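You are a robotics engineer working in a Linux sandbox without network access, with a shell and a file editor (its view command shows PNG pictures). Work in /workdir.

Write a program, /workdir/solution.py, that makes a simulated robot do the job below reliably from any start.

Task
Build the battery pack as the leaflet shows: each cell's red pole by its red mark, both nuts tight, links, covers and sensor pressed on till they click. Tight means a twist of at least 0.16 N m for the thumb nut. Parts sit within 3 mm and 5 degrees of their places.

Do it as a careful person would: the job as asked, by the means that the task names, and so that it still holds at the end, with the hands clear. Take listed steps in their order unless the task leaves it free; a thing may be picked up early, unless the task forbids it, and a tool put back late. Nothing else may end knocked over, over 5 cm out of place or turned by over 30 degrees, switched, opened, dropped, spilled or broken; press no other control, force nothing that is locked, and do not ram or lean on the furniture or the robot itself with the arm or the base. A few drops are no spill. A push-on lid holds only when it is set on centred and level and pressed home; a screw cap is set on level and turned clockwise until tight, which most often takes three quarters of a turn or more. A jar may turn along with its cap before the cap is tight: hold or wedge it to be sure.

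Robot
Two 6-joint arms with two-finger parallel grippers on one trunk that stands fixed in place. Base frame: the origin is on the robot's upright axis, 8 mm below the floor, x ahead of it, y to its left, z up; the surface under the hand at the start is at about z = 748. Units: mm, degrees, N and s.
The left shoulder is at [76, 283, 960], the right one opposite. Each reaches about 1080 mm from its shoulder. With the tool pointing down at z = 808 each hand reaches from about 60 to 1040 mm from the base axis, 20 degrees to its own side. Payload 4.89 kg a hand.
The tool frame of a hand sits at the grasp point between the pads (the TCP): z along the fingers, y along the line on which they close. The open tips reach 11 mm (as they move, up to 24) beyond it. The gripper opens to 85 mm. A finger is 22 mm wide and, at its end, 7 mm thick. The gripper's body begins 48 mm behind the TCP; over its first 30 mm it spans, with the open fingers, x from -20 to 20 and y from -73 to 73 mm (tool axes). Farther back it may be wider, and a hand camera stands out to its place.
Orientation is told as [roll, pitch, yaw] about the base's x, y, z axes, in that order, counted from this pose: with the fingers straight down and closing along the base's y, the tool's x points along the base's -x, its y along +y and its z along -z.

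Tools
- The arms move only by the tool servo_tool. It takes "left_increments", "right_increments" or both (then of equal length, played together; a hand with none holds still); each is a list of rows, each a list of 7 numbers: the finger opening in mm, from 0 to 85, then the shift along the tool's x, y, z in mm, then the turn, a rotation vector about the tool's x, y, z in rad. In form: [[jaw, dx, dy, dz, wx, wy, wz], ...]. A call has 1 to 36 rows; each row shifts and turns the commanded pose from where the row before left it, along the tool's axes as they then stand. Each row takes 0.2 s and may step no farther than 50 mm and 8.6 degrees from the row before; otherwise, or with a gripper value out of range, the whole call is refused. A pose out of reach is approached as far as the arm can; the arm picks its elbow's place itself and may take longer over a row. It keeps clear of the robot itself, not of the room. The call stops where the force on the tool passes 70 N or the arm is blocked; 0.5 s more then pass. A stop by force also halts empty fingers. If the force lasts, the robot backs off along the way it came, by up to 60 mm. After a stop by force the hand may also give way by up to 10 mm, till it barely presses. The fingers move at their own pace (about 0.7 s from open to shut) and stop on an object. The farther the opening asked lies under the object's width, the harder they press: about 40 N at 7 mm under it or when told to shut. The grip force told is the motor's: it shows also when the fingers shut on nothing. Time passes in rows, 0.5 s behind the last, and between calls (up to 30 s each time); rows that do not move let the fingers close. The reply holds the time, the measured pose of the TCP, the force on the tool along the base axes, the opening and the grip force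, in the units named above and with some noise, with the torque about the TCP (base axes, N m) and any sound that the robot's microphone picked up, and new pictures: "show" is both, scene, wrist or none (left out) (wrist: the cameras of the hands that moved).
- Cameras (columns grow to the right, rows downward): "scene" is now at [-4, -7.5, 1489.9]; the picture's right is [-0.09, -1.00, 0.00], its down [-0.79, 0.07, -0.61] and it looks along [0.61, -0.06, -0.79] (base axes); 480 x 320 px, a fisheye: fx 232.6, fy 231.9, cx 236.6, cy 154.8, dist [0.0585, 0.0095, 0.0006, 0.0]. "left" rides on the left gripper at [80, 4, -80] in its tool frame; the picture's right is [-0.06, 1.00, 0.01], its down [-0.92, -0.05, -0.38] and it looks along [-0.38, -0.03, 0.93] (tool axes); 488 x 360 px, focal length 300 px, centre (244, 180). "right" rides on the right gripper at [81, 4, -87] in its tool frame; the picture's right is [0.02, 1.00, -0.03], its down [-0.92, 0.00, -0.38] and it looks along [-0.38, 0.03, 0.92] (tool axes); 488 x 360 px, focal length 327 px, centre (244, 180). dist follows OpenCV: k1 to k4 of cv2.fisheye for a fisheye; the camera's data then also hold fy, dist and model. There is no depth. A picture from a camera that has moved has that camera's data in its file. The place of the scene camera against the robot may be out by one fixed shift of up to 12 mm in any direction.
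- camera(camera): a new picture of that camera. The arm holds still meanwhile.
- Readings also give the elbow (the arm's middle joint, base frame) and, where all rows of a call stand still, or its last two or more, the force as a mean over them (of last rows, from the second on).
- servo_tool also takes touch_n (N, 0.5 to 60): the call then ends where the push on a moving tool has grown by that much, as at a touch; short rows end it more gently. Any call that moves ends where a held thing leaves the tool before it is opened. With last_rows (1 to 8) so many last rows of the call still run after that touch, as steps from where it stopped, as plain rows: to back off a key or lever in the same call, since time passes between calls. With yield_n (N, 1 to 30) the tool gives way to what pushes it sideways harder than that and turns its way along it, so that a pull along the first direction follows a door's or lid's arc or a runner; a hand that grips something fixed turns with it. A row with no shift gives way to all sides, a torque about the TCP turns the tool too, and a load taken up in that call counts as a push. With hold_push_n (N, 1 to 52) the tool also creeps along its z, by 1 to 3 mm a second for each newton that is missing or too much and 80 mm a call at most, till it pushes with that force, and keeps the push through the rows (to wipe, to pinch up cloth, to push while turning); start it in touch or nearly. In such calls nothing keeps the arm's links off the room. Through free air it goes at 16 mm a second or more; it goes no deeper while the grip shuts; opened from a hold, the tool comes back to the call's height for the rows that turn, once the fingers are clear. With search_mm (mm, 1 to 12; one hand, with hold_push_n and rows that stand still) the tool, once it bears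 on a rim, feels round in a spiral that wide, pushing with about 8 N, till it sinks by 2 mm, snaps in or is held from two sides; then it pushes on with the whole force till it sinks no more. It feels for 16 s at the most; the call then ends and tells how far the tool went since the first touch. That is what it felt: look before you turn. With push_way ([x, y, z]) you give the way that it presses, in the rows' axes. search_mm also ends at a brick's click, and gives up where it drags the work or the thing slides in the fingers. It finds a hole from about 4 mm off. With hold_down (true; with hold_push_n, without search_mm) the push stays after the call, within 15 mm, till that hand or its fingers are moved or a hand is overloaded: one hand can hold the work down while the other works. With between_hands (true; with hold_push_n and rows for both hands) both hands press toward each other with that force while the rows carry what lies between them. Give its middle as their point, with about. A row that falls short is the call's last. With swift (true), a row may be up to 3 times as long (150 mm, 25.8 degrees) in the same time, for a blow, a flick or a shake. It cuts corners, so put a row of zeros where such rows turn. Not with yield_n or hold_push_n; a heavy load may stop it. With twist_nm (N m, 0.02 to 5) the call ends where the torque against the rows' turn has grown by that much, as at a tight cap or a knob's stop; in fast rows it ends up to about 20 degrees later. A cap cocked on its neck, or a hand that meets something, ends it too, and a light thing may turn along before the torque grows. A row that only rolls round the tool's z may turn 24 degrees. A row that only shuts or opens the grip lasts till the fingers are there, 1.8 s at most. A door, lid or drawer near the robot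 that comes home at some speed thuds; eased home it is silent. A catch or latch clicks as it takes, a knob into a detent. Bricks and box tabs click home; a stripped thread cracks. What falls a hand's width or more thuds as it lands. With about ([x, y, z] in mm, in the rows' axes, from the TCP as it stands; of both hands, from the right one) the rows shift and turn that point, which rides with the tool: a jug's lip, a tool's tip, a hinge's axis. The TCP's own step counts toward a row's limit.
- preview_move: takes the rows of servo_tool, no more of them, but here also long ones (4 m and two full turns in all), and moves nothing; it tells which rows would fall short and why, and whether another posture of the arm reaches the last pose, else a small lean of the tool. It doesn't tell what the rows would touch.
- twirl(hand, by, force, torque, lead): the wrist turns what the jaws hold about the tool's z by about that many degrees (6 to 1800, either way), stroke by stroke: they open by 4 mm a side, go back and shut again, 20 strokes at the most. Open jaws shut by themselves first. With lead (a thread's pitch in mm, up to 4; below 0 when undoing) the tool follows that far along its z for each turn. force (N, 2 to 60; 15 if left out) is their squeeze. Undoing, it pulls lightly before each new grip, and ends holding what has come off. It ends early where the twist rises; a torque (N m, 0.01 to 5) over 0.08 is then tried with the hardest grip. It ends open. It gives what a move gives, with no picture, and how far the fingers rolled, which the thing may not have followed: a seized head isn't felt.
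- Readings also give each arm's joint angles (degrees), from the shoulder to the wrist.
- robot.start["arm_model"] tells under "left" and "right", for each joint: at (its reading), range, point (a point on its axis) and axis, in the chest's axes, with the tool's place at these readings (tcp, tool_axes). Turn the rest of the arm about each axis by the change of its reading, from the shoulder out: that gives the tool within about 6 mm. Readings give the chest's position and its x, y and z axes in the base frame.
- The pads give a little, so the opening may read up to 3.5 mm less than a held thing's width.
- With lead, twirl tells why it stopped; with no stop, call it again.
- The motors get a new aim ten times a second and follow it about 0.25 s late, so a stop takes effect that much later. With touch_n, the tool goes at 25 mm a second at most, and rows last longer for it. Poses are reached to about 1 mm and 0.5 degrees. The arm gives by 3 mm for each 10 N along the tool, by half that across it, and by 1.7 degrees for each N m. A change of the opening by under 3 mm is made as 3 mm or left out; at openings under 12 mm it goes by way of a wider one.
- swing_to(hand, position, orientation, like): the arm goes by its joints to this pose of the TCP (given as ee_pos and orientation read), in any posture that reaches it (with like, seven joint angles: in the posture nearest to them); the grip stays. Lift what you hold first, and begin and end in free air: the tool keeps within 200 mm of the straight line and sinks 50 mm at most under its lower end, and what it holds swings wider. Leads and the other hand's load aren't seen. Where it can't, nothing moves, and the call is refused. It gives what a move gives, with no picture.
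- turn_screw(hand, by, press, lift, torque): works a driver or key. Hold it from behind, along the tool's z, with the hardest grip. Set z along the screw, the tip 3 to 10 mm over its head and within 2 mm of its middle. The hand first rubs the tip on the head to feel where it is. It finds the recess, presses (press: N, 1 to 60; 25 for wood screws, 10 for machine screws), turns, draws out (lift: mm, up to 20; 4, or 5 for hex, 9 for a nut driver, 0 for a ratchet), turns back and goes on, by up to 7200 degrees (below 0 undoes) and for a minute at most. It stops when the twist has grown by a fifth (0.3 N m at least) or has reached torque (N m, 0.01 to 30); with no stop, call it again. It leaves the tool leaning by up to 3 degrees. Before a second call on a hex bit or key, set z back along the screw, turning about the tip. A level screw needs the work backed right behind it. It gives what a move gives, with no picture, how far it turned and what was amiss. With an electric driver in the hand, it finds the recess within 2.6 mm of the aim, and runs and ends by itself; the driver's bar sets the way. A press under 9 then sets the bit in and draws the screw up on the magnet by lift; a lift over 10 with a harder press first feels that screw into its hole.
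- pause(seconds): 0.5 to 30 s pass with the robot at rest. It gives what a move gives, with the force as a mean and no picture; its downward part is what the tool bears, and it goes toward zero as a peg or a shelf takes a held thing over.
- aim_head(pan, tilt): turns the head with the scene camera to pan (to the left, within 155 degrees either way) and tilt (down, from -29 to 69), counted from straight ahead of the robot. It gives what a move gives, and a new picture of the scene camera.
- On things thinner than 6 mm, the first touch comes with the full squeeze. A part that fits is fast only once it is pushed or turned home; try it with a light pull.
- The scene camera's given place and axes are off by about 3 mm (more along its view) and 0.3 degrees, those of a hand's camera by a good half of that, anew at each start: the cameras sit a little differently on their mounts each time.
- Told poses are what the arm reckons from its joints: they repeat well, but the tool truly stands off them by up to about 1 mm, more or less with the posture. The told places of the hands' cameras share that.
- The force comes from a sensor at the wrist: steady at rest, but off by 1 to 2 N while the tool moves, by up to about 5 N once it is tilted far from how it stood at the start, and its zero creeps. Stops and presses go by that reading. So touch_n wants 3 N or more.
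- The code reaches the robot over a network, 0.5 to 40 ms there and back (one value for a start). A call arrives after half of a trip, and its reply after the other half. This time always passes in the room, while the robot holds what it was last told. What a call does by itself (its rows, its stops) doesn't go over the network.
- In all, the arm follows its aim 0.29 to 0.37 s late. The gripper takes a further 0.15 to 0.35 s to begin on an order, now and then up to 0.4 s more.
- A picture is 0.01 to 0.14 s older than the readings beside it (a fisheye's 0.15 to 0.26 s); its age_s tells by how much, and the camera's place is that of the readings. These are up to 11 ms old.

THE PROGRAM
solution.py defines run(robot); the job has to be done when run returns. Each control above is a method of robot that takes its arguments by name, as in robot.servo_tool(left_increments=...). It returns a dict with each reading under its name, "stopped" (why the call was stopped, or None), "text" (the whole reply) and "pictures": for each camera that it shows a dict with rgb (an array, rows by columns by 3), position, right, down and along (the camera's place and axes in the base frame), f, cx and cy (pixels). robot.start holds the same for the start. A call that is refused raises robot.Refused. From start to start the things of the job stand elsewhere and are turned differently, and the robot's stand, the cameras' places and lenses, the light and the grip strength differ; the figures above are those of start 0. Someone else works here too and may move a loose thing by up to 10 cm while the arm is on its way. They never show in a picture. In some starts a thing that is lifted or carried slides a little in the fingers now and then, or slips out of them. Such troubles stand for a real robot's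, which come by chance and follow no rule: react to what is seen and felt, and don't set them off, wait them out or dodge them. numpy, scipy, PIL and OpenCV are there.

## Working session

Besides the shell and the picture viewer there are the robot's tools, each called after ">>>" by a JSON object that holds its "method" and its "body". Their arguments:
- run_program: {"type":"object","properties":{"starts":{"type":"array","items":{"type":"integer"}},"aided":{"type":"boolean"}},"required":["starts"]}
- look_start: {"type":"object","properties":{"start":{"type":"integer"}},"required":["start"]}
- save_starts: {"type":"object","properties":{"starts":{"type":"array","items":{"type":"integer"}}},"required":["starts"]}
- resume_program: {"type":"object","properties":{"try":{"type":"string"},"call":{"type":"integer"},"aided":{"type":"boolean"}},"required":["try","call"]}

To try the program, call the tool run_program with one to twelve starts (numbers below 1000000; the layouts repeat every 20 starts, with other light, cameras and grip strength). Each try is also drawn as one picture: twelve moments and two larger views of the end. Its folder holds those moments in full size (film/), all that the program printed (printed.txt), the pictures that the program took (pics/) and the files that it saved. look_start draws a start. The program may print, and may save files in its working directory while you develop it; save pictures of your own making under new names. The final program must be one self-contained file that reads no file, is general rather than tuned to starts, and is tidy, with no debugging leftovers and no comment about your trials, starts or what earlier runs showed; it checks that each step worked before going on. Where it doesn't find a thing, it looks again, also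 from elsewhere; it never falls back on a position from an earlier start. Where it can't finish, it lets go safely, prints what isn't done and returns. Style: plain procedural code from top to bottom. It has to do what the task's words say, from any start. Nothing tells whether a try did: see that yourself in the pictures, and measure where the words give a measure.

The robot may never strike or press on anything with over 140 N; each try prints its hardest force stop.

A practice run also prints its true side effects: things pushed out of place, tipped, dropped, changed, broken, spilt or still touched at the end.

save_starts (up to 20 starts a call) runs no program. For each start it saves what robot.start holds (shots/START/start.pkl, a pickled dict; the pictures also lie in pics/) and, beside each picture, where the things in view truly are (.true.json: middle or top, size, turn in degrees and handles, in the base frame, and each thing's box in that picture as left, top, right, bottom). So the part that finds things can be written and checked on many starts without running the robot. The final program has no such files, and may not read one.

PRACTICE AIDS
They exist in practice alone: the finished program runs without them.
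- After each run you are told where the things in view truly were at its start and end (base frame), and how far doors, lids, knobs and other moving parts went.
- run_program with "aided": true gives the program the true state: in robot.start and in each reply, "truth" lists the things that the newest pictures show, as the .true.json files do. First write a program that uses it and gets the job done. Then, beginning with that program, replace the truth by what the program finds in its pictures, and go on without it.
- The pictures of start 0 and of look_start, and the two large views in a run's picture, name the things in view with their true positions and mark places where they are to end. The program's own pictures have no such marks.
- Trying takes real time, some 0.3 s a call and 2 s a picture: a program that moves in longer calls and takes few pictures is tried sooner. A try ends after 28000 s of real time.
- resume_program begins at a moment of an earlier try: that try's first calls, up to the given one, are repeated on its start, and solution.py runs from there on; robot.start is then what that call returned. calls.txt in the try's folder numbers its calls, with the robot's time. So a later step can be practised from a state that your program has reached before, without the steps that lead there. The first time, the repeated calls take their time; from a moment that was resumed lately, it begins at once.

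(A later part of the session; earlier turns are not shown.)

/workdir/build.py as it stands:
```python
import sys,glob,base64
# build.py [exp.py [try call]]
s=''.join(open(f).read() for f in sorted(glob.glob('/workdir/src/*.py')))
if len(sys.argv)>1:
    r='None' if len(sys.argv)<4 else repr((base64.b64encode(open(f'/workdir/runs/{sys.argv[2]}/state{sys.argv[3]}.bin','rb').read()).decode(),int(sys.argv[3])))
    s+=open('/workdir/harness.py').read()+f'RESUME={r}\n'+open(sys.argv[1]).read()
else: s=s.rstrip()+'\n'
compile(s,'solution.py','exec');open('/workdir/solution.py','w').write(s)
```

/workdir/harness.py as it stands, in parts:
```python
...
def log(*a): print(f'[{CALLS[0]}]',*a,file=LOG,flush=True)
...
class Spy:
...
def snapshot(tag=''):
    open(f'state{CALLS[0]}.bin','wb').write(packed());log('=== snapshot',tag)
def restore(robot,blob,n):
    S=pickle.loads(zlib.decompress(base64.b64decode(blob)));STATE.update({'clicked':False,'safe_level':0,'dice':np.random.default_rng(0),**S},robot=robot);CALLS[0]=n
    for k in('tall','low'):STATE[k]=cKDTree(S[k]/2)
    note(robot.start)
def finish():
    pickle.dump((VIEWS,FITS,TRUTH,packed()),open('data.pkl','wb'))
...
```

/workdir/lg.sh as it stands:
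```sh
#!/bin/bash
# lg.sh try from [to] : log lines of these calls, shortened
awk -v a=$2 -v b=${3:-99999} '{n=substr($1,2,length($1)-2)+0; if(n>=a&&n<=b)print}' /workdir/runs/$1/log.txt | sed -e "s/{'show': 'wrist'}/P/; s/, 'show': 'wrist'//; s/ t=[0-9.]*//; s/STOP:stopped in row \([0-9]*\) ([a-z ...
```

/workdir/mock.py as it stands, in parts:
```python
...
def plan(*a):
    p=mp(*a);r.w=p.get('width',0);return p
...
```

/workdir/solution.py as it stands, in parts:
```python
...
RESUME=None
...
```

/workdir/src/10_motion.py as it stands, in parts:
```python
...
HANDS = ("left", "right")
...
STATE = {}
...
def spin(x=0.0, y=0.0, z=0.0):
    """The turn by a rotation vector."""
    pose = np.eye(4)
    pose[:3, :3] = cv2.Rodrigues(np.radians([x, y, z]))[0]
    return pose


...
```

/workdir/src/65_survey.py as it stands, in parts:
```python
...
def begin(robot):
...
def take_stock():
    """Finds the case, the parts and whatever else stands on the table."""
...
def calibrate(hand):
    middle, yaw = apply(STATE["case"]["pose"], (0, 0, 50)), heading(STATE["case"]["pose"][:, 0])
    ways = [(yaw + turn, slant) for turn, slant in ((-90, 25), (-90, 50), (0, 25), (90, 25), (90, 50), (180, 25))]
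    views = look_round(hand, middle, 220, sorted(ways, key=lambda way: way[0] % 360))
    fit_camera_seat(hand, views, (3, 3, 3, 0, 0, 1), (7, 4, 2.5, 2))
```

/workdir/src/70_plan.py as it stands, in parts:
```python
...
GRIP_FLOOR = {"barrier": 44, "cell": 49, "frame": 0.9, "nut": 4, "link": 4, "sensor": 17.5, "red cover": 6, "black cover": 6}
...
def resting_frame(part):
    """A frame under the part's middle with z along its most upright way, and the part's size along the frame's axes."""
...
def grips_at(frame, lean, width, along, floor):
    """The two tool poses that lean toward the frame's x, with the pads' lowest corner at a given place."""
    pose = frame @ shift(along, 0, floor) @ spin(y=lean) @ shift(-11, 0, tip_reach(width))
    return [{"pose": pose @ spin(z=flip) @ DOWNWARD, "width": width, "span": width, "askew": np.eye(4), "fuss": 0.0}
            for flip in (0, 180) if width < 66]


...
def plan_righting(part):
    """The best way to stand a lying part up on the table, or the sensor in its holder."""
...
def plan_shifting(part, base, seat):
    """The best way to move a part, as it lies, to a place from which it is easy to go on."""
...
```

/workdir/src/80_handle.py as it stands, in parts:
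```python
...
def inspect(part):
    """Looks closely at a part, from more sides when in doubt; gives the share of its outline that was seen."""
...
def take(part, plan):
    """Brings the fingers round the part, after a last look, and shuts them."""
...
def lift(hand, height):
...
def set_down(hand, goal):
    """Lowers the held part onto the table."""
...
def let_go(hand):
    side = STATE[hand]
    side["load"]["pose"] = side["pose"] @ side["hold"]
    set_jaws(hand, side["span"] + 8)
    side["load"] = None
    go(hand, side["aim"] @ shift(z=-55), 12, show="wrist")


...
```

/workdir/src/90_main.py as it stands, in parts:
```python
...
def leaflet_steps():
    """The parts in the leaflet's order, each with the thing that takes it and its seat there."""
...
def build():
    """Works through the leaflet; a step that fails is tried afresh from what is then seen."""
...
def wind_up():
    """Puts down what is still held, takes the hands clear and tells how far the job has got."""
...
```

```bash
cd /workdir && cat src/70_plan.py && cat harness.py
```

```text
# ---------------------------------------------------------------- choosing how to grip

DETOUR = 120
FITTED_ASLANT = ("barrier", "link", "red cover", "black cover")
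GRIP_FLOOR = {"barrier": 44, "cell": 49, "frame": 0.9, "nut": 4, "link": 4, "sensor": 17.5, "red cover": 6, "black cover": 6}


def stands_upright(part):
    return part["pose"][2, 2] > 0.8


def resting_frame(part):
    """A frame under the part's middle with z along its most upright way, and the part's size along the frame's axes."""
    kind, axes = part["kind"], part["pose"][:3, :3]
    size = np.ptp(np.array(SHAPES[kind]["blocks"][0], float), axis=0) * STATE["scale"]
    if kind in ROUND and abs(axes[2, 2]) < 0.8:
        across = unit(np.cross(axes[:, 2], UP))
        axes = np.c_[across, np.cross(axes[:, 2], across), axes[:, 2]]
    up = int(np.argmax(np.abs(axes[2])))
    along = 0 if up == 2 else 2
    x, z = axes[:, along], axes[:, up] * np.sign(axes[2, up])
    frame = shift(*(centre_of(part) - z * size[up] / 2))
    frame[:3, :3] = np.c_[x, np.cross(z, x), z]
    return frame, size[[along, 3 - up - along, up]]


def grips_at(frame, lean, width, along, floor):
    """The two tool poses that lean toward the frame's x, with the pads' lowest corner at a given place."""
    pose = frame @ shift(along, 0, floor) @ spin(y=lean) @ shift(-11, 0, tip_reach(width))
    return [{"pose": pose @ spin(z=flip) @ DOWNWARD, "width": width, "span": width, "askew": np.eye(4), "fuss": 0.0}
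            for flip in (0, 180) if width < 66]


def plain_grips(part, leans, any_way=False):
    """Grips from above that close the way the part is fitted, or any way that the jaws span."""
    kind, (frame, size) = part["kind"], resting_frame(part)
    floor = GRIP_FLOOR[kind] * STATE["scale"] if stands_upright(part) else max(1.0, size[2] - 22)
    if kind in ROUND and abs(part["pose"][2, 2]) > 0.8:
        yaws = range(0, 360, 15)
    elif any_way and kind not in ROUND:
        yaws = (0, 90, 180, 270)
    else:
        yaws = (90, 270) if kind == "barrier" else (0, 180)
    grips = []
    for yaw in yaws:
        for lean in [lean for lean in leans if lean or yaw < 180]:
            slope, high, width = np.tan(np.radians(lean + 0.01)), (size[2] - floor) / 2, size[int(yaw % 180 == 0)]
            along = (min(high / slope, 22 * np.hypot(1, slope) - high * slope) - high * slope) / 2
            for aside in (0, -25, 25, -50, 50) if kind == "frame" else (0,):
                grips += [dict(grip, fuss=lean + 0.3 * abs(aside))
                          for grip in grips_at(frame @ spin(z=yaw), lean, width, along + aside, floor)]
    return grips


def rough_grips(part):
    """Grips that are off the middle, leaning or askew: good enough to move a part out of a tight place."""
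    frame, size = resting_frame(part)
    dice, height, grips = STATE["dice"], size[2], []
    for _ in range(2500):
        yaw = dice.choice(range(0, 360, 5 if part["kind"] in ROUND and abs(part["pose"][2, 2]) > 0.8 else 90))
        length, width = size[:2] if yaw % 180 == 0 else size[1::-1]
        along, floor = dice.uniform((-length / 2, max(1, height - 24)), (length / 2 + 16, max(1, height / 2 - 3, height - 14)))
        lean, tilt, twist = dice.uniform(0, 55), dice.choice((-12, 0, 12)), dice.choice((-20, 0, 20))
        for grip in grips_at(np.eye(4), lean, width, along, floor):
            pad = apply(grip["pose"], lattice(np.arange(-10.5, 11), 0, tip_reach(width) - np.arange(0.5, 30)))
            touched = pad[(np.abs(pad[:, 0]) < length / 2) & (pad[:, 2] < height)]
            if len(touched) > min(80, 9 * height) and (length > 30 or touched[:, 0].min() < -2 and touched[:, 0].max() > 2):
                pivot = frame @ spin(z=yaw) @ shift(*touched.mean(0))
                askew = pivot @ spin(z=twist) @ spin(x=tilt) @ inverse(pivot)
                span = width + 0.25 * abs(twist) + 2 * PIN * (part["kind"] == "sensor" and width > length)
                grips.append(dict(grip, pose=askew @ frame @ spin(z=yaw) @ grip["pose"], askew=askew, span=span,
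                                  fuss=20 + 0.3 * lean + abs(tilt) + 0.5 * abs(twist) + 0.5 * abs(touched[:, 0].mean())))
    return grips


def tipping_grips(part):
    """Grips on a frame that lies face down or on its edge, to tip it so far that it can only come down face up."""
    frame, (length, width, height) = resting_frame(part)
    if height > length:
        return [dict(grip, frame=frame @ spin(y=40)) for grip in plain_grips(part, (0, 15, 30), any_way=True)]
    return [dict(grip, frame=frame @ spin(z=yaw) @ spin(y=120), fuss=lean / 2)
            for yaw in (0, 180) for lean in range(10, 51, 10) if part["pose"][2, 2] < 0
            for grip in grips_at(frame @ spin(z=yaw), lean, width, length / 2 - 8, GRIP_FLOOR["frame"])]


def righting_grips(part):
    """Slanted grips on a lying part that leave the fingers clear of the table after a quarter turn."""
    frame, size = resting_frame(part)
    if part["kind"] == "frame":
        return tipping_grips(part)
    if part["pose"][2, 2] < -0.8:
        turns = [(yaw, size[[1, 0, 2]]) for yaw in (range(0, 360, 30) if part["kind"] in ROUND else (90, 270))]
    else:
        turns = [(yaw, size) for yaw in ((0, 180) if part["kind"] == "barrier" else (0,))]
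    foot = 38 * STATE["scale"] if part["kind"] == "barrier" else 1.2
    grips = []
    for yaw, (length, width, height) in turns:
        for lean in (34, 39, 45, 51, 56):
            along = max(22 * np.cos(np.radians(lean)) + foot - length / 2, length / 2 - 14)
            for grip in grips_at(frame @ spin(z=yaw), lean, width, along, max(1.0, height / 2 - 12)):
                grips.append(dict(grip, frame=frame @ spin(z=yaw) @ spin(y=90)))
    return grips


def bother(hand, point):
    """What speaks against using this hand at a place: a change of hands, or reaching far across."""
    beyond = (STATE["middle"] - point[1]) * np.sign(STATE[hand]["arm"]["base"][1])
    return 6 * (hand != STATE["working"]) + 0.06 * max(0, beyond)


def rated(part, grips):
    """For each hand the best few of the grips, with what speaks against each."""
    best = []
    for hand in HANDS:
        options, extra = [], bother(hand, centre_of(part))
        for span in {grip["span"] for grip in grips}:
            same, gaps = [grip for grip in grips if grip["span"] == span], (min(16, 85 - span), 8)
            costs = np.array([strain(hand, [grip["pose"] for grip in same], span + gap, [part], 7) + (16 - gap) for gap in gaps])
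            options += [dict(grip, hand=hand, opening=span + gaps[cost.argmin()], cost=cost.min() + grip["fuss"] + extra)
                        for grip, cost in zip(same, costs.T)]
        options = cheap_ones(options, 40)
        for grip in options:
            pose = grip["pose"]
            grip["hold"] = inverse(pose) @ grip["askew"] @ part["pose"]
            grip["on_socket"] = part["kind"] not in LAID_IN and abs(grip["hold"][1, 2]) > 0.7
            grip["cost"] += strain(hand, [pose @ shift(z=-45), raised(pose, 30)], grip["opening"], [part], 10).max()
            misses = [apart(pose @ shift(z=20), failed @ shift(z=20)) for failed in STATE["failed"]]
            grip["cost"] += 60 * grip["on_socket"] + sum(45 + 45 * (angle < 25) for distance, angle in misses if distance < 12)
        best += cheap_ones(options, 8)
    return best


def cheap_ones(plans, count):
    return sorted(plans, key=lambda plan: plan["cost"])[:count]


def cheapest(plans):
    return min(plans, key=lambda plan: plan["cost"], default={"cost": 9 * IMPOSSIBLE})


def with_goal(part, grip, goals, extra=0.0):
    """The grip with the best of these poses to bring the part to."""
    poses = np.array(goals) @ inverse(grip["hold"])
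    costs = strain(grip["hand"], poses, grip["width"] + 5, [part], 3) + extra
    costs += strain(grip["hand"], raised(poses, 60), grip["width"], [part], 10)
    costs += [0.02 * abs(posture(grip["hand"], pose)["roll"]) + bother(grip["hand"], pose[:3, 3]) / 2 for pose in poses]
    return dict(grip, goal=goals[costs.argmin()], cost=grip["cost"] + costs.min())


def plan_fitting(part, seat):
    """The best grip with which a part can go straight into its seat."""
    kind, plans = part["kind"], []
    if stands_upright(part):
        choices = [plain_grips(part, [lean]) for lean in ((0,) if kind in ("nut", "sensor") else (0, 10, 20, 30))]
    else:
        choices = [righting_grips(part)] * int(kind in FITTED_ASLANT and part["pose"][2, 2] > -0.8)
    for grips in choices:
        for grip in rated(part, grips):
            turns = (0, 180) if kind in ("barrier", "link") else (0,)
            if kind in ROUND:
                squared = 90 - heading(grip["hold"][1])
                turns = squared + np.arange(0, 360, 180 if kind == "sensor" else 30)
            goals = [seat @ spin(z=turn) for turn in turns]
            if kind == "barrier":
                goals += [goal @ shift(*2 * middle_of(kind)) @ spin(y=180) for goal in goals]
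            plans.append(with_goal(part, grip, goals, 0 if stands_upright(part) else 45))
        if cheapest(plans)["cost"] < 40:
            break
    return cheapest(plans)


def free_spots(part, count):
    """Open places on the table, well within reach and near the part and the case, with what speaks against each."""
    points = level_grid((400, STATE["middle"] - 480), (820, STATE["middle"] + 480), 20, STATE["table"] + 15).reshape(-1, 3)
    points = points[[cv2.pointPolygonTest(STATE["bench"], tuple(point[:2]), True) > -40 for point in points]]
    room = free_distance(points, [part]) - np.ptp(corners_of(part["kind"]), axis=0)[:2].max() / 2
    costs = 0.5 * np.maximum(0, 80 - room)
    costs += 0.02 * sum(np.linalg.norm(points - centre_of(thing), axis=1) for thing in (part, STATE["case"]))
    spots = []
    for index in np.argsort(costs):
        if len(spots) < count and all(np.linalg.norm(points[index] - spot) > 70 for spot, _ in spots):
            spots.append((points[index], costs[index]))
    return spots


def table_goals(part, frame, spots, step):
    """Poses of the part on these spots with the frame's z upright, and what speaks against each."""
    kind = part["kind"]
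    rest, balls = on_table(kind, inverse(frame) @ part["pose"]), part_balls(kind)
    goals = np.concatenate([turned_copies([rest], middle_of(kind), spot, step) for spot, _ in spots])
    room = np.min(free_distance(np.array([apply(goal, balls[:, :3]) for goal in goals]), [part]) - balls[:, 3], 1)
    return goals, np.repeat([cost for _, cost in spots], 360 // step) + IMPOSSIBLE * (room < 15)


def plan_righting(part):
    """The best way to stand a lying part up on the table, or the sensor in its holder."""
    spots, plans = free_spots(part, 6), []
    holder = [known for known in STATE["parts"] if known["kind"] == "holder" and part["kind"] == "sensor"]
    for grip in cheap_ones(rated(part, righting_grips(part)), 10):
        if holder and part["pose"][2, 2] > -0.8:
            goals, costs = [holder[0]["pose"] @ shift(z=11.4 * STATE["scale"]) @ spin(z=yaw) for yaw in range(0, 360, 15)], 0
            grip["base"] = holder[0]
        else:
            goals, costs = table_goals(part, grip["frame"], spots, 30)
        poses = np.array(goals) @ inverse(grip["hold"])
        costs = costs + strain(grip["hand"], poses, grip["width"] + 10, [part, *holder], 12)
        costs += strain(grip["hand"], poses @ shift(z=-50), grip["width"] + 10, [part], 12)
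        costs += [0.03 * apart(pose, grip["pose"])[1] + bother(grip["hand"], pose[:3, 3]) / 2 for pose in poses]
        plans.append(dict(grip, goal=goals[costs.argmin()], cost=grip["cost"] + costs.min()))
    return cheapest(plans)


def plan_onward(part, base, seat):
    """The best way to fit a part as it lies, or else to stand it up."""
    plan = dict(plan_fitting(part, base["pose"] @ seat), base=base)
    if plan["cost"] < 160 or part["kind"] == "barrier" or stands_upright(part):
        return plan
    righting = plan_righting(part)
    return cheapest([plan, dict(righting, cost=righting["cost"] + DETOUR)])


def plan_shifting(part, base, seat):
    """The best way to move a part, as it lies, to a place from which it is easy to go on."""
    grips = rated(part, plain_grips(part, (0, 10, 20, 30), any_way=True))
    if cheapest(grips)["cost"] > 100:
        grips += rated(part, rough_grips(part))
    if cheapest(grips)["cost"] >= IMPOSSIBLE:
        return cheapest(grips)
    goals, costs = table_goals(part, resting_frame(part)[0], free_spots(part, 3), 45)
    real = part["pose"]
    for index, part["pose"] in enumerate(goals):
        costs[index] += min(500, plan_onward(part, base, seat)["cost"])
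    part["pose"] = real
    return cheapest(with_goal(part, grip, goals, costs + DETOUR) for grip in cheap_ones(grips, 10))


def make_plan(part, base, seat):
    """The next thing to do with a part: fit it, stand it up, or first move it to where it is better seen and reached."""
    if part.pop("misfit", False):
        return plan_shifting(part, base, seat)
    plan = plan_onward(part, base, seat)
    topples = part["kind"] in ("barrier", "sensor") and stands_upright(part)
    if topples or plan["cost"] < min(IMPOSSIBLE, 200 + 250 * part.get("moves", 0)):
        return plan
    return cheapest([plan, plan_shifting(part, base, seat)])



# ================= development harness =================
import pickle,zlib,base64,sys,traceback
np.set_printoptions(precision=2,suppress=True,linewidth=200)
LOG=open('log.txt','w');CALLS=[0];LIMIT=[1000];FITS=[];VIEWS={};TRUTH=[]
def log(*a): print(f'[{CALLS[0]}]',*a,file=LOG,flush=True)
def bare(v): return {k:v[k] for k in('hand','told','f','centre','tool','opening','n')}
class Spy:
    def __init__(s,r): s.r=r;s.start=r.start;s.Refused=r.Refused
    def __getattr__(s,name):
        def call(**k):
            assert CALLS[0]<LIMIT[0],'call limit';r=getattr(s.r,name)(**k);CALLS[0]+=1
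            who='>'.join(f.name for f in traceback.extract_stack()[-5:-1] if f.name not in('play','run','stay','go','wrapped'))
            h=k.get('hand') or [h for h in HANDS if h+'_increments' in k][0]
            extra=[l for l in r['text'].split('\n') if l.strip() and not l.startswith(('left_','right_','chest','head pan','time_s','truth','left joints','right joints','stopped in','stops so far','hardest press'))]
            log(who,h[0],len(k.get(h+'_increments',[])),{a:b for a,b in k.items() if 'incre' not in a and a!='hand'} or '',f"t={r.get('time_s')}",r.get(h+'_ee_pos'),'F',r.get(h+'_ft_force'),'T',r.get(h+'_wrist_torque'),'w',r.get(h+'_grip_width'),r.get(h+'_grip_force'),'STOP:'+str(r['stopped'])[:90] if r.get('stopped') else '',' / '.join(extra)[:400])
            if r.get('truth'):TRUTH.append((CALLS[0],[{a:t[a] for a in('name','centre','yaw','tilt','foot_top_z') if a in t} for t in r['truth']]))
            return r
        return call
_make_view=make_view
def make_view(hand,p):
    v=_make_view(hand,p);v['n']=CALLS[0];VIEWS[(CALLS[0],hand)]=dict(bare(v),png=cv2.imencode('.png',v['rgb'])[1]);return v
_fit_edges=fit_edges
def fit_edges(kind,pose,views,doubt,others=(),axes=None,**k):
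    p,q=_fit_edges(kind,pose,views,doubt,others,axes,**k);who=sys._getframe(1).f_code.co_name
    if who not in('new_parts','how_it_lies','measure_hold','<genexpr>','weighed','<listcomp>','where_expected'):
        A=shift(*apply(pose,middle_of(kind))) if axes is None else axes;d=inverse(A)@p@inverse(pose)@A
        log('  fit',who,kind,'on_edge %.2f'%q,'moved',d[:3,3],turn_of(d),'at',p[:3,3],'yaw %.1f tilt %.1f'%(heading(p[:,0]),angle_between(p[:3,2],UP)))
        FITS.append(dict(n=CALLS[0],who=who,kind=kind,before=pose,pose=p,q=q,views=[(v['n'],v['hand']) for v in views],others=[{'kind':o['kind'],'pose':o['pose']} for o in others]))
    return p,q
_mh=measure_hold
def measure_hold(hand,*a):
    S=STATE[hand];b=S['pose']@S['hold'];r=_mh(hand,*a);p=S['pose']@S['hold'];A=S['pose']@shift(z=15);k=S['load']['kind'];q=_fit_edges(k,p,[S['view']],[.01]*6,reaches=(2,))[1]
    log('  fit hold',k,'on_edge %.2f'%q,'moved',change_of(inverse(A)@p@inverse(b)@A),'at',p[:3,3])
    FITS.append(dict(n=CALLS[0],who='hold',kind=k,before=b,pose=p,q=q,views=[(S['view']['n'],hand)],others=[]));return r
_how=how_it_lies
def how_it_lies(kind,middle,views,others):
    p,q,l=_how(kind,middle,views,others);log('  lies',kind,'on_edge %.2f lead %.2f'%(q,l),'at',p[:3,3],'z axis',p[:3,2])
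    FITS.append(dict(n=CALLS[0],who='lies',kind=kind,before=shift(*middle),pose=p,q=q,views=[(v['n'],v['hand']) for v in views],others=[{'kind':o['kind'],'pose':o['pose']} for o in others]));return p,q,l
_where=where_expected
def where_expected(part,views):
    p,q=_where(part,views);log('  where',part['kind'],'on_edge %.2f'%q,'moved',(p-part['pose'])[:3,3],'at',p[:3,3],'yaw %.1f tilt %.1f'%(heading(p[:,0]),angle_between(p[:3,2],UP)))
    FITS.append(dict(n=CALLS[0],who='where',kind=part['kind'],before=part['pose'],pose=p,q=q,views=[(v['n'],v['hand']) for v in views],others=[{'kind':o['kind'],'pose':o['pose']} for o in all_but(part)]));return p,q
_new=new_parts
def new_parts(kind,views,low,high,fallen=False):
    r=_new(kind,views,low,high,fallen);log('  new',kind,*[f"{np.round(centre_of(p)).astype(int)}{p['score']:.2f}" for p in r[:5]]);return r
_plan=make_plan
def make_plan(part,base,seat):
    p=_plan(part,base,seat);log('  plan',part['kind'],p.get('hand'),'lean %.0f'%angle_between(p.get('pose',DOWNWARD)[:3,2],-UP),'fuss %.0f'%p.get('fuss',0),'cost %.0f'%p['cost'],p.get('base',{}).get('kind','table'),p.get('goal',np.eye(4))[:3,3]);return p
def packed():
    S={k:v for k,v in STATE.items() if k!='robot'}
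    for h in HANDS:S[h]={k:v for k,v in S[h].items() if k!='view'}
    for k in('tall','low'):S[k]=np.round(S[k].data*2).astype(np.int16)
    return zlib.compress(pickle.dumps(S))
def snapshot(tag=''):
    open(f'state{CALLS[0]}.bin','wb').write(packed());log('=== snapshot',tag)
def restore(robot,blob,n):
    S=pickle.loads(zlib.decompress(base64.b64decode(blob)));STATE.update({'clicked':False,'safe_level':0,'dice':np.random.default_rng(0),**S},robot=robot);CALLS[0]=n
    for k in('tall','low'):STATE[k]=cKDTree(S[k]/2)
    note(robot.start)
def finish():
    pickle.dump((VIEWS,FITS,TRUTH,packed()),open('data.pkl','wb'))
_free_way=free_way
def free_way(hand,goal):
    p=_free_way(hand,goal)
    if not p:log('  NOWAY',hand,STATE[hand]['aim'][:3,3],goal[:3,3])
    else:
        room=clearance(hand,np.array(p),STATE[hand]['opening'] if STATE[hand]['load'] else STATE[hand]['jaw'])
        if room.min()<min(room[0],room[-1],18)-2.5 or room.min()<4:log('  TIGHTWAY',hand,'room %.0f %.0f %.0f'%(room[0],room.min(),room[-1]),p[room.argmin()][:3,3])
    return p
```

```bash
cd /workdir && cat > exp7.py <<'EOF'
exec_src=None
_advance=advance
def advance(step,base):
    snapshot(step['kind']);return _advance(step,base)
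_print=print
def print(*a,**k):
    if 'file' not in k:log('PRINT',*a);a=(f'[{CALLS[0]}]',*[str(x)[:150] for x in a])
    _print(*a,**k)
_tip=tipping_grips
FLIP=[True]
def tipping_grips(part):
    if not FLIP[0]:return _tip(part)
    frame, (length, width, height) = resting_frame(part)
    return [dict(grip, frame=frame @ spin(z=yaw) @ spin(y=120), fuss=lean / 2)
            for yaw in (0, 180) for lean in range(10, 51, 10)
            for grip in grips_at(frame @ spin(z=yaw), lean, width, length / 2 - 8, GRIP_FLOOR["frame"])]
def do(part,plan):
    print('plan',plan.get('hand'),plan['cost'])
    take(part,plan);lift(plan['hand'],30);set_down(plan['hand'],plan['goal']);let_go(plan['hand'])
def run(robot):
    robot=Spy(robot)
    try:
        if RESUME:restore(robot,*RESUME);FLIP[0]=False
        else:
            begin(robot);take_stock()
            for hand in HANDS[::-1]:calibrate(hand)
            STATE['steps']=[s for s in leaflet_steps() if s['kind']=='frame']
            STATE.update(clicked=False, failed=[], searches=0)
            part=next(p for p in STATE['parts'] if p['kind']=='frame')
            inspect(part);do(part,plan_shifting(part,STATE['case'],STATE['steps'][0]['seat']))
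            inspect(part);do(part,plan_righting(part));FLIP[0]=False
            print('flipped')
        build();wind_up()
    except Trouble as e: print(e)
    finally: finish()
EOF
python build.py exp7.py
```

```text
(no output)
```

>>> {"method": "run_program", "body": {"starts": [120,122,124,127], "aided": true}}

```text
start 120: the program ran to its end; ended at 256 s after 50 calls; force stops 0; side effects: none; picture: runs/035_start120/film.png
truly, at the start (base frame, mm): prismatic cell middle [713.0, 130.0, 793.0], turned -71.0 degrees; prismatic cell middle [473.0, 89.0, 793.0], turned -116.0 degrees; prismatic cell middle [702.0, 271.0, 793.0], turned 66.0 degrees; prismatic cell middle [607.0, 364.0, 793.0], turned 93.0 degrees; heat barrier middle [773.0, 305.0, 783.0], turned -86.0 degrees; heat barrier middle [776.0, 261.0, 783.0], turned -86.0 degrees; heat barrier middle [779.0, 217.0, 783.0], turned -86.0 degrees; top frame middle [581.0, -174.0, 751.0], turned -105.0 degrees; thumb nut middle [679.0, -181.0, 755.0], turned -115.0 degrees; thumb nut middle [782.0, -239.0, 755.0], turned 26.0 degrees; cell link middle [771.0, -99.0, 755.0], turned -91.0 degrees; cell link middle [834.0, -200.0, 755.0], turned 140.0 degrees; cell link middle [911.0, -336.0, 755.0], turned 111.0 degrees; pole cover middle [807.0, -370.0, 756.0], turned 135.0 degrees; temperature sensor middle [868.0, -28.0, 754.0], turned -58.0 degrees; paper towel roll middle [638.0, -437.0, 863.0], turned -131.0 degrees
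truly, at the end (base frame, mm): prismatic cell middle [713.0, 130.0, 793.0], turned -71.0 degrees; prismatic cell middle [473.0, 89.0, 793.0], turned -116.0 degrees; prismatic cell middle [702.0, 271.0, 793.0], turned 66.0 degrees; prismatic cell middle [607.0, 364.0, 793.0], turned 93.0 degrees; heat barrier middle [773.0, 305.0, 783.0], turned -86.0 degrees; heat barrier middle [776.0, 261.0, 783.0], turned -86.0 degrees; heat barrier middle [779.0, 217.0, 783.0], turned -86.0 degrees; top frame middle [549.0, -148.0, 751.0], turned -144.0 degrees; cell link middle [771.0, -99.0, 755.0], turned -91.0 degrees; temperature sensor middle [868.0, -28.0, 754.0], turned -58.0 degrees; pack case middle [689.0, -25.0, 793.0], turned -86.0 degrees; paper towel roll middle [638.0, -437.0, 863.0], turned -131.0 degrees
[45] plan right 141.59680695776134
[50] it has slipped out of the fingers

start 122: the program ran to its end; ended at 471 s after 100 calls; force stops 0; side effects: none; picture: runs/035_start122/film.png
truly, at the start (base frame, mm): prismatic cell middle [470.0, 86.0, 793.0], turned 96.0 degrees; prismatic cell middle [455.0, 162.0, 793.0], turned -132.0 degrees; prismatic cell middle [589.0, 333.0, 793.0], turned 134.0 degrees; prismatic cell middle [448.0, 352.0, 793.0], turned 125.0 degrees; heat barrier middle [711.0, 328.0, 783.0], turned -84.0 degrees; heat barrier middle [715.0, 283.0, 783.0], turned -84.0 degrees; heat barrier middle [720.0, 238.0, 783.0], turned -84.0 degrees; top frame middle [512.0, -174.0, 750.0], turned -96.0 degrees; thumb nut middle [729.0, -128.0, 755.0], turned -123.0 degrees; thumb nut middle [708.0, -274.0, 755.0], turned -5.0 degrees; cell link middle [839.0, -163.0, 754.0], turned 174.0 degrees; cell link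 middle [843.0, -288.0, 754.0], turned 2.0 degrees; cell link middle [860.0, -350.0, 754.0], turned 78.0 degrees; pole cover middle [752.0, -288.0, 755.0], turned -78.0 degrees; pole cover middle [810.0, -447.0, 755.0], turned -15.0 degrees; temperature sensor middle [764.0, 57.0, 753.0], turned 6.0 degrees
truly, at the end (base frame, mm): prismatic cell middle [470.0, 86.0, 793.0], turned 96.0 degrees; prismatic cell middle [455.0, 162.0, 793.0], turned -132.0 degrees; prismatic cell middle [589.0, 333.0, 793.0], turned 134.0 degrees; prismatic cell middle [448.0, 352.0, 793.0], turned 125.0 degrees; heat barrier middle [711.0, 328.0, 783.0], turned -84.0 degrees; heat barrier middle [715.0, 283.0, 783.0], turned -84.0 degrees; heat barrier middle [720.0, 238.0, 783.0], turned -84.0 degrees; top frame middle [640.0, -7.0, 831.0], turned -84.0 degrees; thumb nut middle [729.0, -128.0, 755.0], turned -123.0 degrees; thumb nut middle [708.0, -274.0, 755.0], turned -5.0 degrees; cell link middle [839.0, -163.0, 754.0], turned 174.0 degrees; cell link middle [843.0, -288.0, 754.0], turned 2.0 degrees; cell link middle [860.0, -350.0, 754.0], turned 78.0 degrees; pole cover middle [752.0, -288.0, 755.0], turned -78.0 degrees; pole cover middle [810.0, -447.0, 755.0], turned -15.0 degrees; temperature sensor middle [764.0, 57.0, 753.0], turned 6.0 degrees
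[41] plan right 133.51371476012443
[52] plan right 38.14328512554689
[64] flipped
[65] frame: the right hand did not get where it was sent
[100] the pack is built

start 124: the program ran to its end; ended at 434 s after 96 calls; force stops 0; side effects: none; picture: runs/035_start124/film.png
truly, at the start (base frame, mm): prismatic cell middle [622.0, 100.0, 785.0], turned 111.0 degrees; prismatic cell middle [722.0, 60.0, 785.0], turned 172.0 degrees; prismatic cell middle [611.0, 217.0, 785.0], turned -71.0 degrees; prismatic cell middle [686.0, 388.0, 785.0], turned 50.0 degrees; heat barrier middle [819.0, 198.0, 776.0], turned -95.0 degrees; heat barrier middle [815.0, 155.0, 776.0], turned -95.0 degrees; heat barrier middle [811.0, 114.0, 776.0], turned -95.0 degrees; top frame middle [547.0, -280.0, 745.0], turned -107.0 degrees; thumb nut middle [693.0, -256.0, 749.0], turned -115.0 degrees; thumb nut middle [798.0, -278.0, 749.0], turned 130.0 degrees; cell link middle [864.0, -286.0, 749.0], turned 23.0 degrees; cell link middle [869.0, -380.0, 749.0], turned -5.0 degrees; cell link middle [790.0, -502.0, 749.0], turned -107.0 degrees; pole cover middle [750.0, -424.0, 750.0], turned 102.0 degrees; pole cover middle [893.0, -434.0, 750.0], turned 60.0 degrees; water bottle middle [565.0, -546.0, 838.0], turned -105.0 degrees
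truly, at the end (base frame, mm): prismatic cell middle [622.0, 100.0, 785.0], turned 111.0 degrees; prismatic cell middle [722.0, 60.0, 785.0], turned 172.0 degrees; prismatic cell middle [611.0, 217.0, 785.0], turned -71.0 degrees; prismatic cell middle [686.0, 388.0, 785.0], turned 50.0 degrees; heat barrier middle [819.0, 198.0, 776.0], turned -95.0 degrees; heat barrier middle [815.0, 155.0, 776.0], turned -95.0 degrees; heat barrier middle [811.0, 114.0, 776.0], turned -95.0 degrees; top frame middle [686.0, -114.0, 820.0], turned -95.0 degrees; thumb nut middle [693.0, -256.0, 749.0], turned -115.0 degrees; thumb nut middle [798.0, -278.0, 749.0], turned 130.0 degrees; cell link middle [864.0, -286.0, 749.0], turned 23.0 degrees; cell link middle [869.0, -380.0, 749.0], turned -5.0 degrees; cell link middle [790.0, -502.0, 749.0], turned -107.0 degrees; pole cover middle [750.0, -424.0, 750.0], turned 102.0 degrees; pole cover middle [893.0, -434.0, 750.0], turned 60.0 degrees; temperature sensor middle [859.0, -87.0, 748.0], turned 25.0 degrees
[41] plan right 150.8050130290352
[52] plan right 42.0953091669238
[64] flipped
[96] the pack is built

start 127: the program ran to its end; ended at 420 s after 96 calls; force stops 0; side effects: none; picture: runs/035_start127/film.png
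truly, at the start (base frame, mm): prismatic cell middle [535.0, 69.0, 775.0], turned 19.0 degrees; prismatic cell middle [620.0, 267.0, 775.0], turned -62.0 degrees; prismatic cell middle [573.0, 294.0, 775.0], turned 137.0 degrees; prismatic cell middle [623.0, 507.0, 775.0], turned -140.0 degrees; heat barrier middle [758.0, 395.0, 766.0], turned -87.0 degrees; heat barrier middle [760.0, 355.0, 766.0], turned -87.0 degrees; heat barrier middle [763.0, 313.0, 766.0], turned -87.0 degrees; top frame middle [539.0, -162.0, 735.0], turned -51.0 degrees; thumb nut middle [690.0, -46.0, 739.0], turned -124.0 degrees; thumb nut middle [813.0, -212.0, 739.0], turned 30.0 degrees; cell link middle [799.0, -94.0, 739.0], turned 32.0 degrees; cell link middle [826.0, -150.0, 739.0], turned -50.0 degrees; cell link middle [744.0, -144.0, 739.0], turned 48.0 degrees; pole cover middle [859.0, -254.0, 740.0], turned -176.0 degrees; pole cover middle [712.0, -206.0, 740.0], turned -137.0 degrees; temperature sensor middle [779.0, -42.0, 738.0], turned 58.0 degrees
truly, at the end (base frame, mm): prismatic cell middle [535.0, 69.0, 775.0], turned 19.0 degrees; prismatic cell middle [620.0, 267.0, 775.0], turned -62.0 degrees; prismatic cell middle [573.0, 294.0, 775.0], turned 137.0 degrees; prismatic cell middle [623.0, 507.0, 775.0], turned -140.0 degrees; heat barrier middle [758.0, 395.0, 766.0], turned -87.0 degrees; heat barrier middle [760.0, 355.0, 766.0], turned -87.0 degrees; heat barrier middle [763.0, 313.0, 766.0], turned -87.0 degrees; top frame middle [672.0, 69.0, 810.0], turned -87.0 degrees; thumb nut middle [690.0, -46.0, 739.0], turned -124.0 degrees; thumb nut middle [813.0, -212.0, 739.0], turned 30.0 degrees; cell link middle [799.0, -94.0, 739.0], turned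 32.0 degrees; cell link middle [826.0, -150.0, 739.0], turned -50.0 degrees; cell link middle [744.0, -144.0, 739.0], turned 48.0 degrees; pole cover middle [859.0, -254.0, 740.0], turned -176.0 degrees; pole cover middle [712.0, -206.0, 740.0], turned -137.0 degrees; temperature sensor middle [779.0, -42.0, 738.0], turned 58.0 degrees
[41] plan right 127.95982011228801
[52] plan right 25.709951596768065
[64] flipped
[96] the pack is built
```

```bash
cd /workdir && W=190 ./lg.sh 035_start122 52 | cut -c1-210 | head -90; grep -c leant runs/035*/log.txt
```

```text
[52] look_round>look_from>follow r 32 P [489.8,-184.6,858.1] F [0.3,-0.7,0.3] T [0.11,0.04,-0.04] w 85.1 0.0 
[52] where frame on_edge 0.83 moved [ 0.25 0.23 -0.62] at [ 479.82 -187.17 747.28] yaw -179.9 tilt 0.3
[52] PRINT plan right 38.14328512554689
[53] take>travel>follow r 28 P [587.1,-187.4,791.6] F [0.8,0.3,0.9] T [-0.04,-0.03,0.07] w 72.0 0.1 
[53] fit take frame on_edge 0.89 moved [0.01 0.23 0.12] [0. 0. 0.01] at [ 479.83 -186.94 747.39] yaw -179.9 tilt 0.3
[54] do>take r 10 {'touch_n': 4} [568.3,-187.7,770.8] F [1.1,-0.2,0.9] T [0.05,0.03,0.0] w 72.0 0.2 
[55] take>set_jaws r 2 [568.4,-187.7,771.0] F [1.1,-0.2,1.0] T [0.05,0.04,0.01] w 56.0 60.8 
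[56] do>lift r 9 {'touch_n': 9} [568.6,-187.7,800.0] F [0.5,0.1,-1.0] T [0.0,0.08,0.01] w 56.0 60.4 
[57] set_down>travel>follow r 33 P [397.7,-108.0,924.9] F [-2.8,0.7,1.5] T [-0.05,0.16,-0.06] w 56.0 60.8 
[57] fit hold frame on_edge 0.61 moved [ 0.67 0.29 -0.97 -0.12 -0.14 0.17] at [ 461.28 -107.73 859.42]
[58] do>set_down r 8 {'touch_n': 4} [398.6,-107.8,916.2] F [-3.0,1.5,1.8] T [-0.07,0.22,-0.16] w 56.0 60.6 right hand out of reach,approached as far as the arm can: row 4 (row 4: the arm wou
[59] do>set_down r 28 {'touch_n': 3} [398.6,-107.8,916.2] F [-3.0,1.2,1.8] T [-0.05,0.22,-0.12] w 56.0 60.4 
[60] do>set_down>lay_flat r 36 {'touch_n': 20} [362.2,-108.1,878.6] F [-1.8,0.5,3.0] T [-0.15,-0.29,-0.03] w 56.0 60.5 
[61] do>set_down>lay_flat r 36 {'touch_n': 20} [353.5,-107.8,818.6] F [-0.7,0.3,1.9] T [-0.08,-0.31,0.02] w 56.0 60.8 
[62] do>set_down>lay_flat r 1 {'touch_n': 20} [354.0,-107.9,817.2] F [-0.4,0.0,2.3] T [0.03,-0.33,0.0] w 56.0 60.1 
[63] let_go>set_jaws r 2 [353.0,-107.7,816.7] F [-0.4,0.4,0.9] T [-0.05,-0.05,0.01] w 64.8 0.1 
[64] do>let_go r 7 P [353.3,-107.8,871.6] F [-0.5,0.3,-0.8] T [-0.04,-0.06,0.01] w 64.8 0.1 
[64] PRINT flipped
[64] === snapshot frame
[65] look_round>look_from>follow r 26 P [422.9,-104.9,918.3] F [-0.3,0.1,-0.1] T [-0.01,-0.03,0.02] w 84.7 0.1 
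[65] PRINT frame: the right hand did not get where it was sent
[65] === snapshot frame
[66] look_round>look_from>follow r 9 P [422.4,-105.1,893.8] F [0.4,0.2,0.7] T [0.01,0.04,0.03] w 84.7 0.0 
[67] look_round>look_from>follow r 32 P [416.7,-130.6,891.4] F [-0.7,0.5,-0.2] T [-0.06,-0.11,0.0] w 84.7 0.0 
[67] lies frame on_edge 0.96 lead 0.76 at [ 441.63 -108.95 753.04] z axis [ 0. 0. -1.]
[68] look_round>look_from>follow r 22 P [428.9,-106.5,857.3] F [-1.0,0.5,0.6] T [-0.04,-0.11,0.01] w 84.7 0.1 
[69] look_round>look_from>follow r 35 P [464.2,-104.8,855.2] F [-0.6,0.9,-0.3] T [-0.12,-0.08,0.07] w 84.7 0.0 
[69] lies frame on_edge 0.94 lead 0.76 at [ 441.68 -108.88 753.07] z axis [ 0. 0. -1.]
[69] plan frame right lean 40 fuss 20 cost 159 table [ 457.35 -107.36 826.91]
[70] take>travel>follow r 28 P [334.2,-107.6,792.0] F [-1.7,0.4,0.5] T [-0.05,-0.15,-0.01] w 72.0 0.1 
[70] fit take frame on_edge 0.89 moved [ 0.27 -0.5 -0.06] [-0. 0. 0.05] at [ 441.96 -109.38 753.01] yaw -0.7 tilt 180.0
[71] carry>take r 10 {'touch_n': 4} [353.0,-108.0,769.8] F [-2.4,0.4,1.0] T [-0.05,-0.18,0.0] w 72.0 0.1 
[72] take>set_jaws r 2 [353.4,-107.9,769.9] F [-1.4,0.3,1.2] T [-0.05,-0.07,-0.01] w 56.0 60.3 
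[73] carry>lift r 9 {'touch_n': 9} [353.7,-108.1,799.4] F [-2.0,0.9,-0.1] T [-0.11,-0.17,-0.06] w 56.0 60.0 
[74] set_down>travel>follow r 36 [394.7,-107.5,922.6] F [-3.2,0.6,0.7] T [-0.05,0.0,-0.06] w 56.0 59.7 
[75] set_down>travel>follow r 9 P [398.4,-107.3,925.4] F [-2.7,0.9,1.2] T [-0.05,0.12,-0.09] w 56.0 60.2 
[75] fit hold frame on_edge 0.49 moved [ 0.6 -0.14 0.02 0.45 -0.06 0. ] at [ 457.3 -107.94 856.6 ]
[76] carry>set_down r 8 {'touch_n': 4} [398.5,-107.4,916.0] F [-3.0,0.4,1.8] T [-0.04,0.2,0.0] w 56.0 59.2 right hand out of reach,approached as far as the arm can: row 4 (row 4: the arm wou
[77] carry>set_down r 28 {'touch_n': 3} [398.6,-107.4,916.0] F [-3.0,0.5,2.0] T [-0.06,0.22,-0.02] w 56.0 60.0 
[78] carry>set_down>lay_flat r 36 {'touch_n': 20} [362.2,-106.1,878.1] F [-1.5,0.7,2.1] T [0.01,-0.36,0.01] w 56.0 58.4 
[79] carry>set_down>lay_flat r 36 {'touch_n': 20} [353.2,-106.0,818.2] F [-0.8,0.4,1.7] T [-0.02,-0.35,0.02] w 56.0 59.2 
[80] carry>set_down>lay_flat r 1 {'touch_n': 20} [354.2,-105.9,816.6] F [-0.5,0.5,1.6] T [-0.11,-0.29,0.01] w 56.0 58.7 
[81] let_go>set_jaws r 2 [353.2,-105.9,815.4] F [0.0,0.3,0.6] T [-0.05,0.01,0.03] w 64.8 0.1 
[82] carry>let_go r 7 P [353.6,-105.7,870.6] F [0.0,0.3,-0.3] T [-0.04,0.01,0.0] w 64.8 0.0 
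[82] === snapshot frame
[83] look_round>look_from>follow r 26 P [424.4,-105.9,917.1] F [0.0,0.4,0.0] T [-0.05,0.02,0.01] w 85.1 0.1 
[84] look_round>look_from>follow r 4 P [424.5,-104.4,893.1] F [-0.1,0.2,0.7] T [-0.01,-0.02,0.06] w 85.1 0.1 
[85] look_round>look_from>follow r 32 P [417.3,-128.8,891.0] F [-0.7,0.8,0.1] T [-0.11,-0.12,0.0] w 85.1 0.0 
[85] lies frame on_edge 0.91 lead 0.94 at [ 443.93 -106.92 746.84] z axis [0. 0. 1.]
[86] look_round>look_from>follow r 22 P [432.7,-104.3,857.2] F [-0.8,0.0,0.3] T [0.02,-0.07,0.05] w 85.1 0.1 
[87] look_round>look_from>follow r 35 P [465.5,-102.9,855.7] F [-0.5,0.2,-0.6] T [-0.03,-0.05,0.02] w 85.1 0.1 
[87] lies frame on_edge 0.91 lead 0.88 at [ 443.93 -106.87 746.98] z axis [0. 0. 1.]
[87] plan frame right lean 0 fuss 0 cost 1 case [639.82 -6.3 826.46]
[88] look_round>look_from>follow r 14 P [647.2,-14.0,930.5] F [-0.8,-0.1,-0.2] T [0.01,-0.12,0.0] w 85.1 0.0 
[89] look_round>look_from>follow r 35 P [632.4,2.1,931.2] F [-0.2,0.6,0.0] T [-0.08,-0.02,0.01] w 85.1 0.0 
[89] where case on_edge 0.86 moved [-1.17 -0.19 0.23] at [638.65 -6.49 746.96] yaw -84.3 tilt 0.0
[90] take>travel>follow r 36 [459.2,-97.8,804.4] F [-0.4,1.1,0.1] T [-0.14,-0.04,0.02] w 72.4 0.0 
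[91] take>travel>follow r 8 P [443.3,-106.4,792.0] F [0.2,0.8,0.6] T [-0.08,0.04,0.03] w 72.4 0.1 
[91] fit take frame on_edge 0.80 moved [-0.15 0.22 0.24] [ 0. -0. -0.05] at [ 443.78 -106.64 747.22] yaw -0.5 tilt 0.0
[92] carry>take r 9 {'touch_n': 4} [443.6,-105.9,767.8] F [0.1,-0.1,1.0] T [0.02,0.02,0.01] w 72.4 0.1 
[93] take>set_jaws r 2 [443.9,-106.5,767.9] F [-0.9,-0.7,5.4] T [0.12,0.28,0.08] w 56.0 60.6 
[94] carry>lift r 9 {'touch_n': 9} [443.4,-106.7,797.2] F [-0.4,0.8,-0.7] T [-0.1,-0.04,0.0] w 56.0 60.4 
[95] insert>travel>follow r 24 P [638.6,-6.9,884.1] F [-0.4,0.0,-0.2] T [0.02,-0.04,0.02] w 56.0 59.7 
[95] fit hold frame on_edge 0.83 moved [ 0.89 0.04 -0.11 -0.02 0.06 0. ] at [638.6 -7.72 863.53]
[96] insert>go_exactly r 5 [638.9,-5.8,869.5] F [-0.5,0.4,0.5] T [-0.04,-0.07,0.04] w 56.0 60.0 
[97] carry>insert r 20 {'touch_n': 4} [639.3,-5.7,848.3] F [-0.4,1.0,1.4] T [-0.16,-0.04,0.01] w 56.0 60.2 TOUCH 17
[98] let_go>set_jaws r 2 [639.3,-5.7,848.3] F [0.0,1.1,0.6] T [-0.14,0.02,0.01] w 64.0 0.1 
[99] advance>let_go r 7 P [638.9,-5.8,903.6] F [-0.9,0.0,-0.8] T [0.0,-0.11,0.0] w 64.0 0.0 
[99] fit advance frame on_edge 0.89 moved [ 0.24 -0.22 1.14] [ 0. 0. -0.11] at [638.89 -6.71 827.83] yaw -84.4 tilt 0.0
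[100] park>travel>follow r 24 [379.0,-320.4,1365.0] F [0.1,0.3,0.1] T [-0.05,0.05,0.0] w 85.1 0.1 
[100] PRINT the pack is built
runs/035_start120/log.txt:0
runs/035_start122/log.txt:0
runs/035_start124/log.txt:0
runs/035_start127/log.txt:0
```

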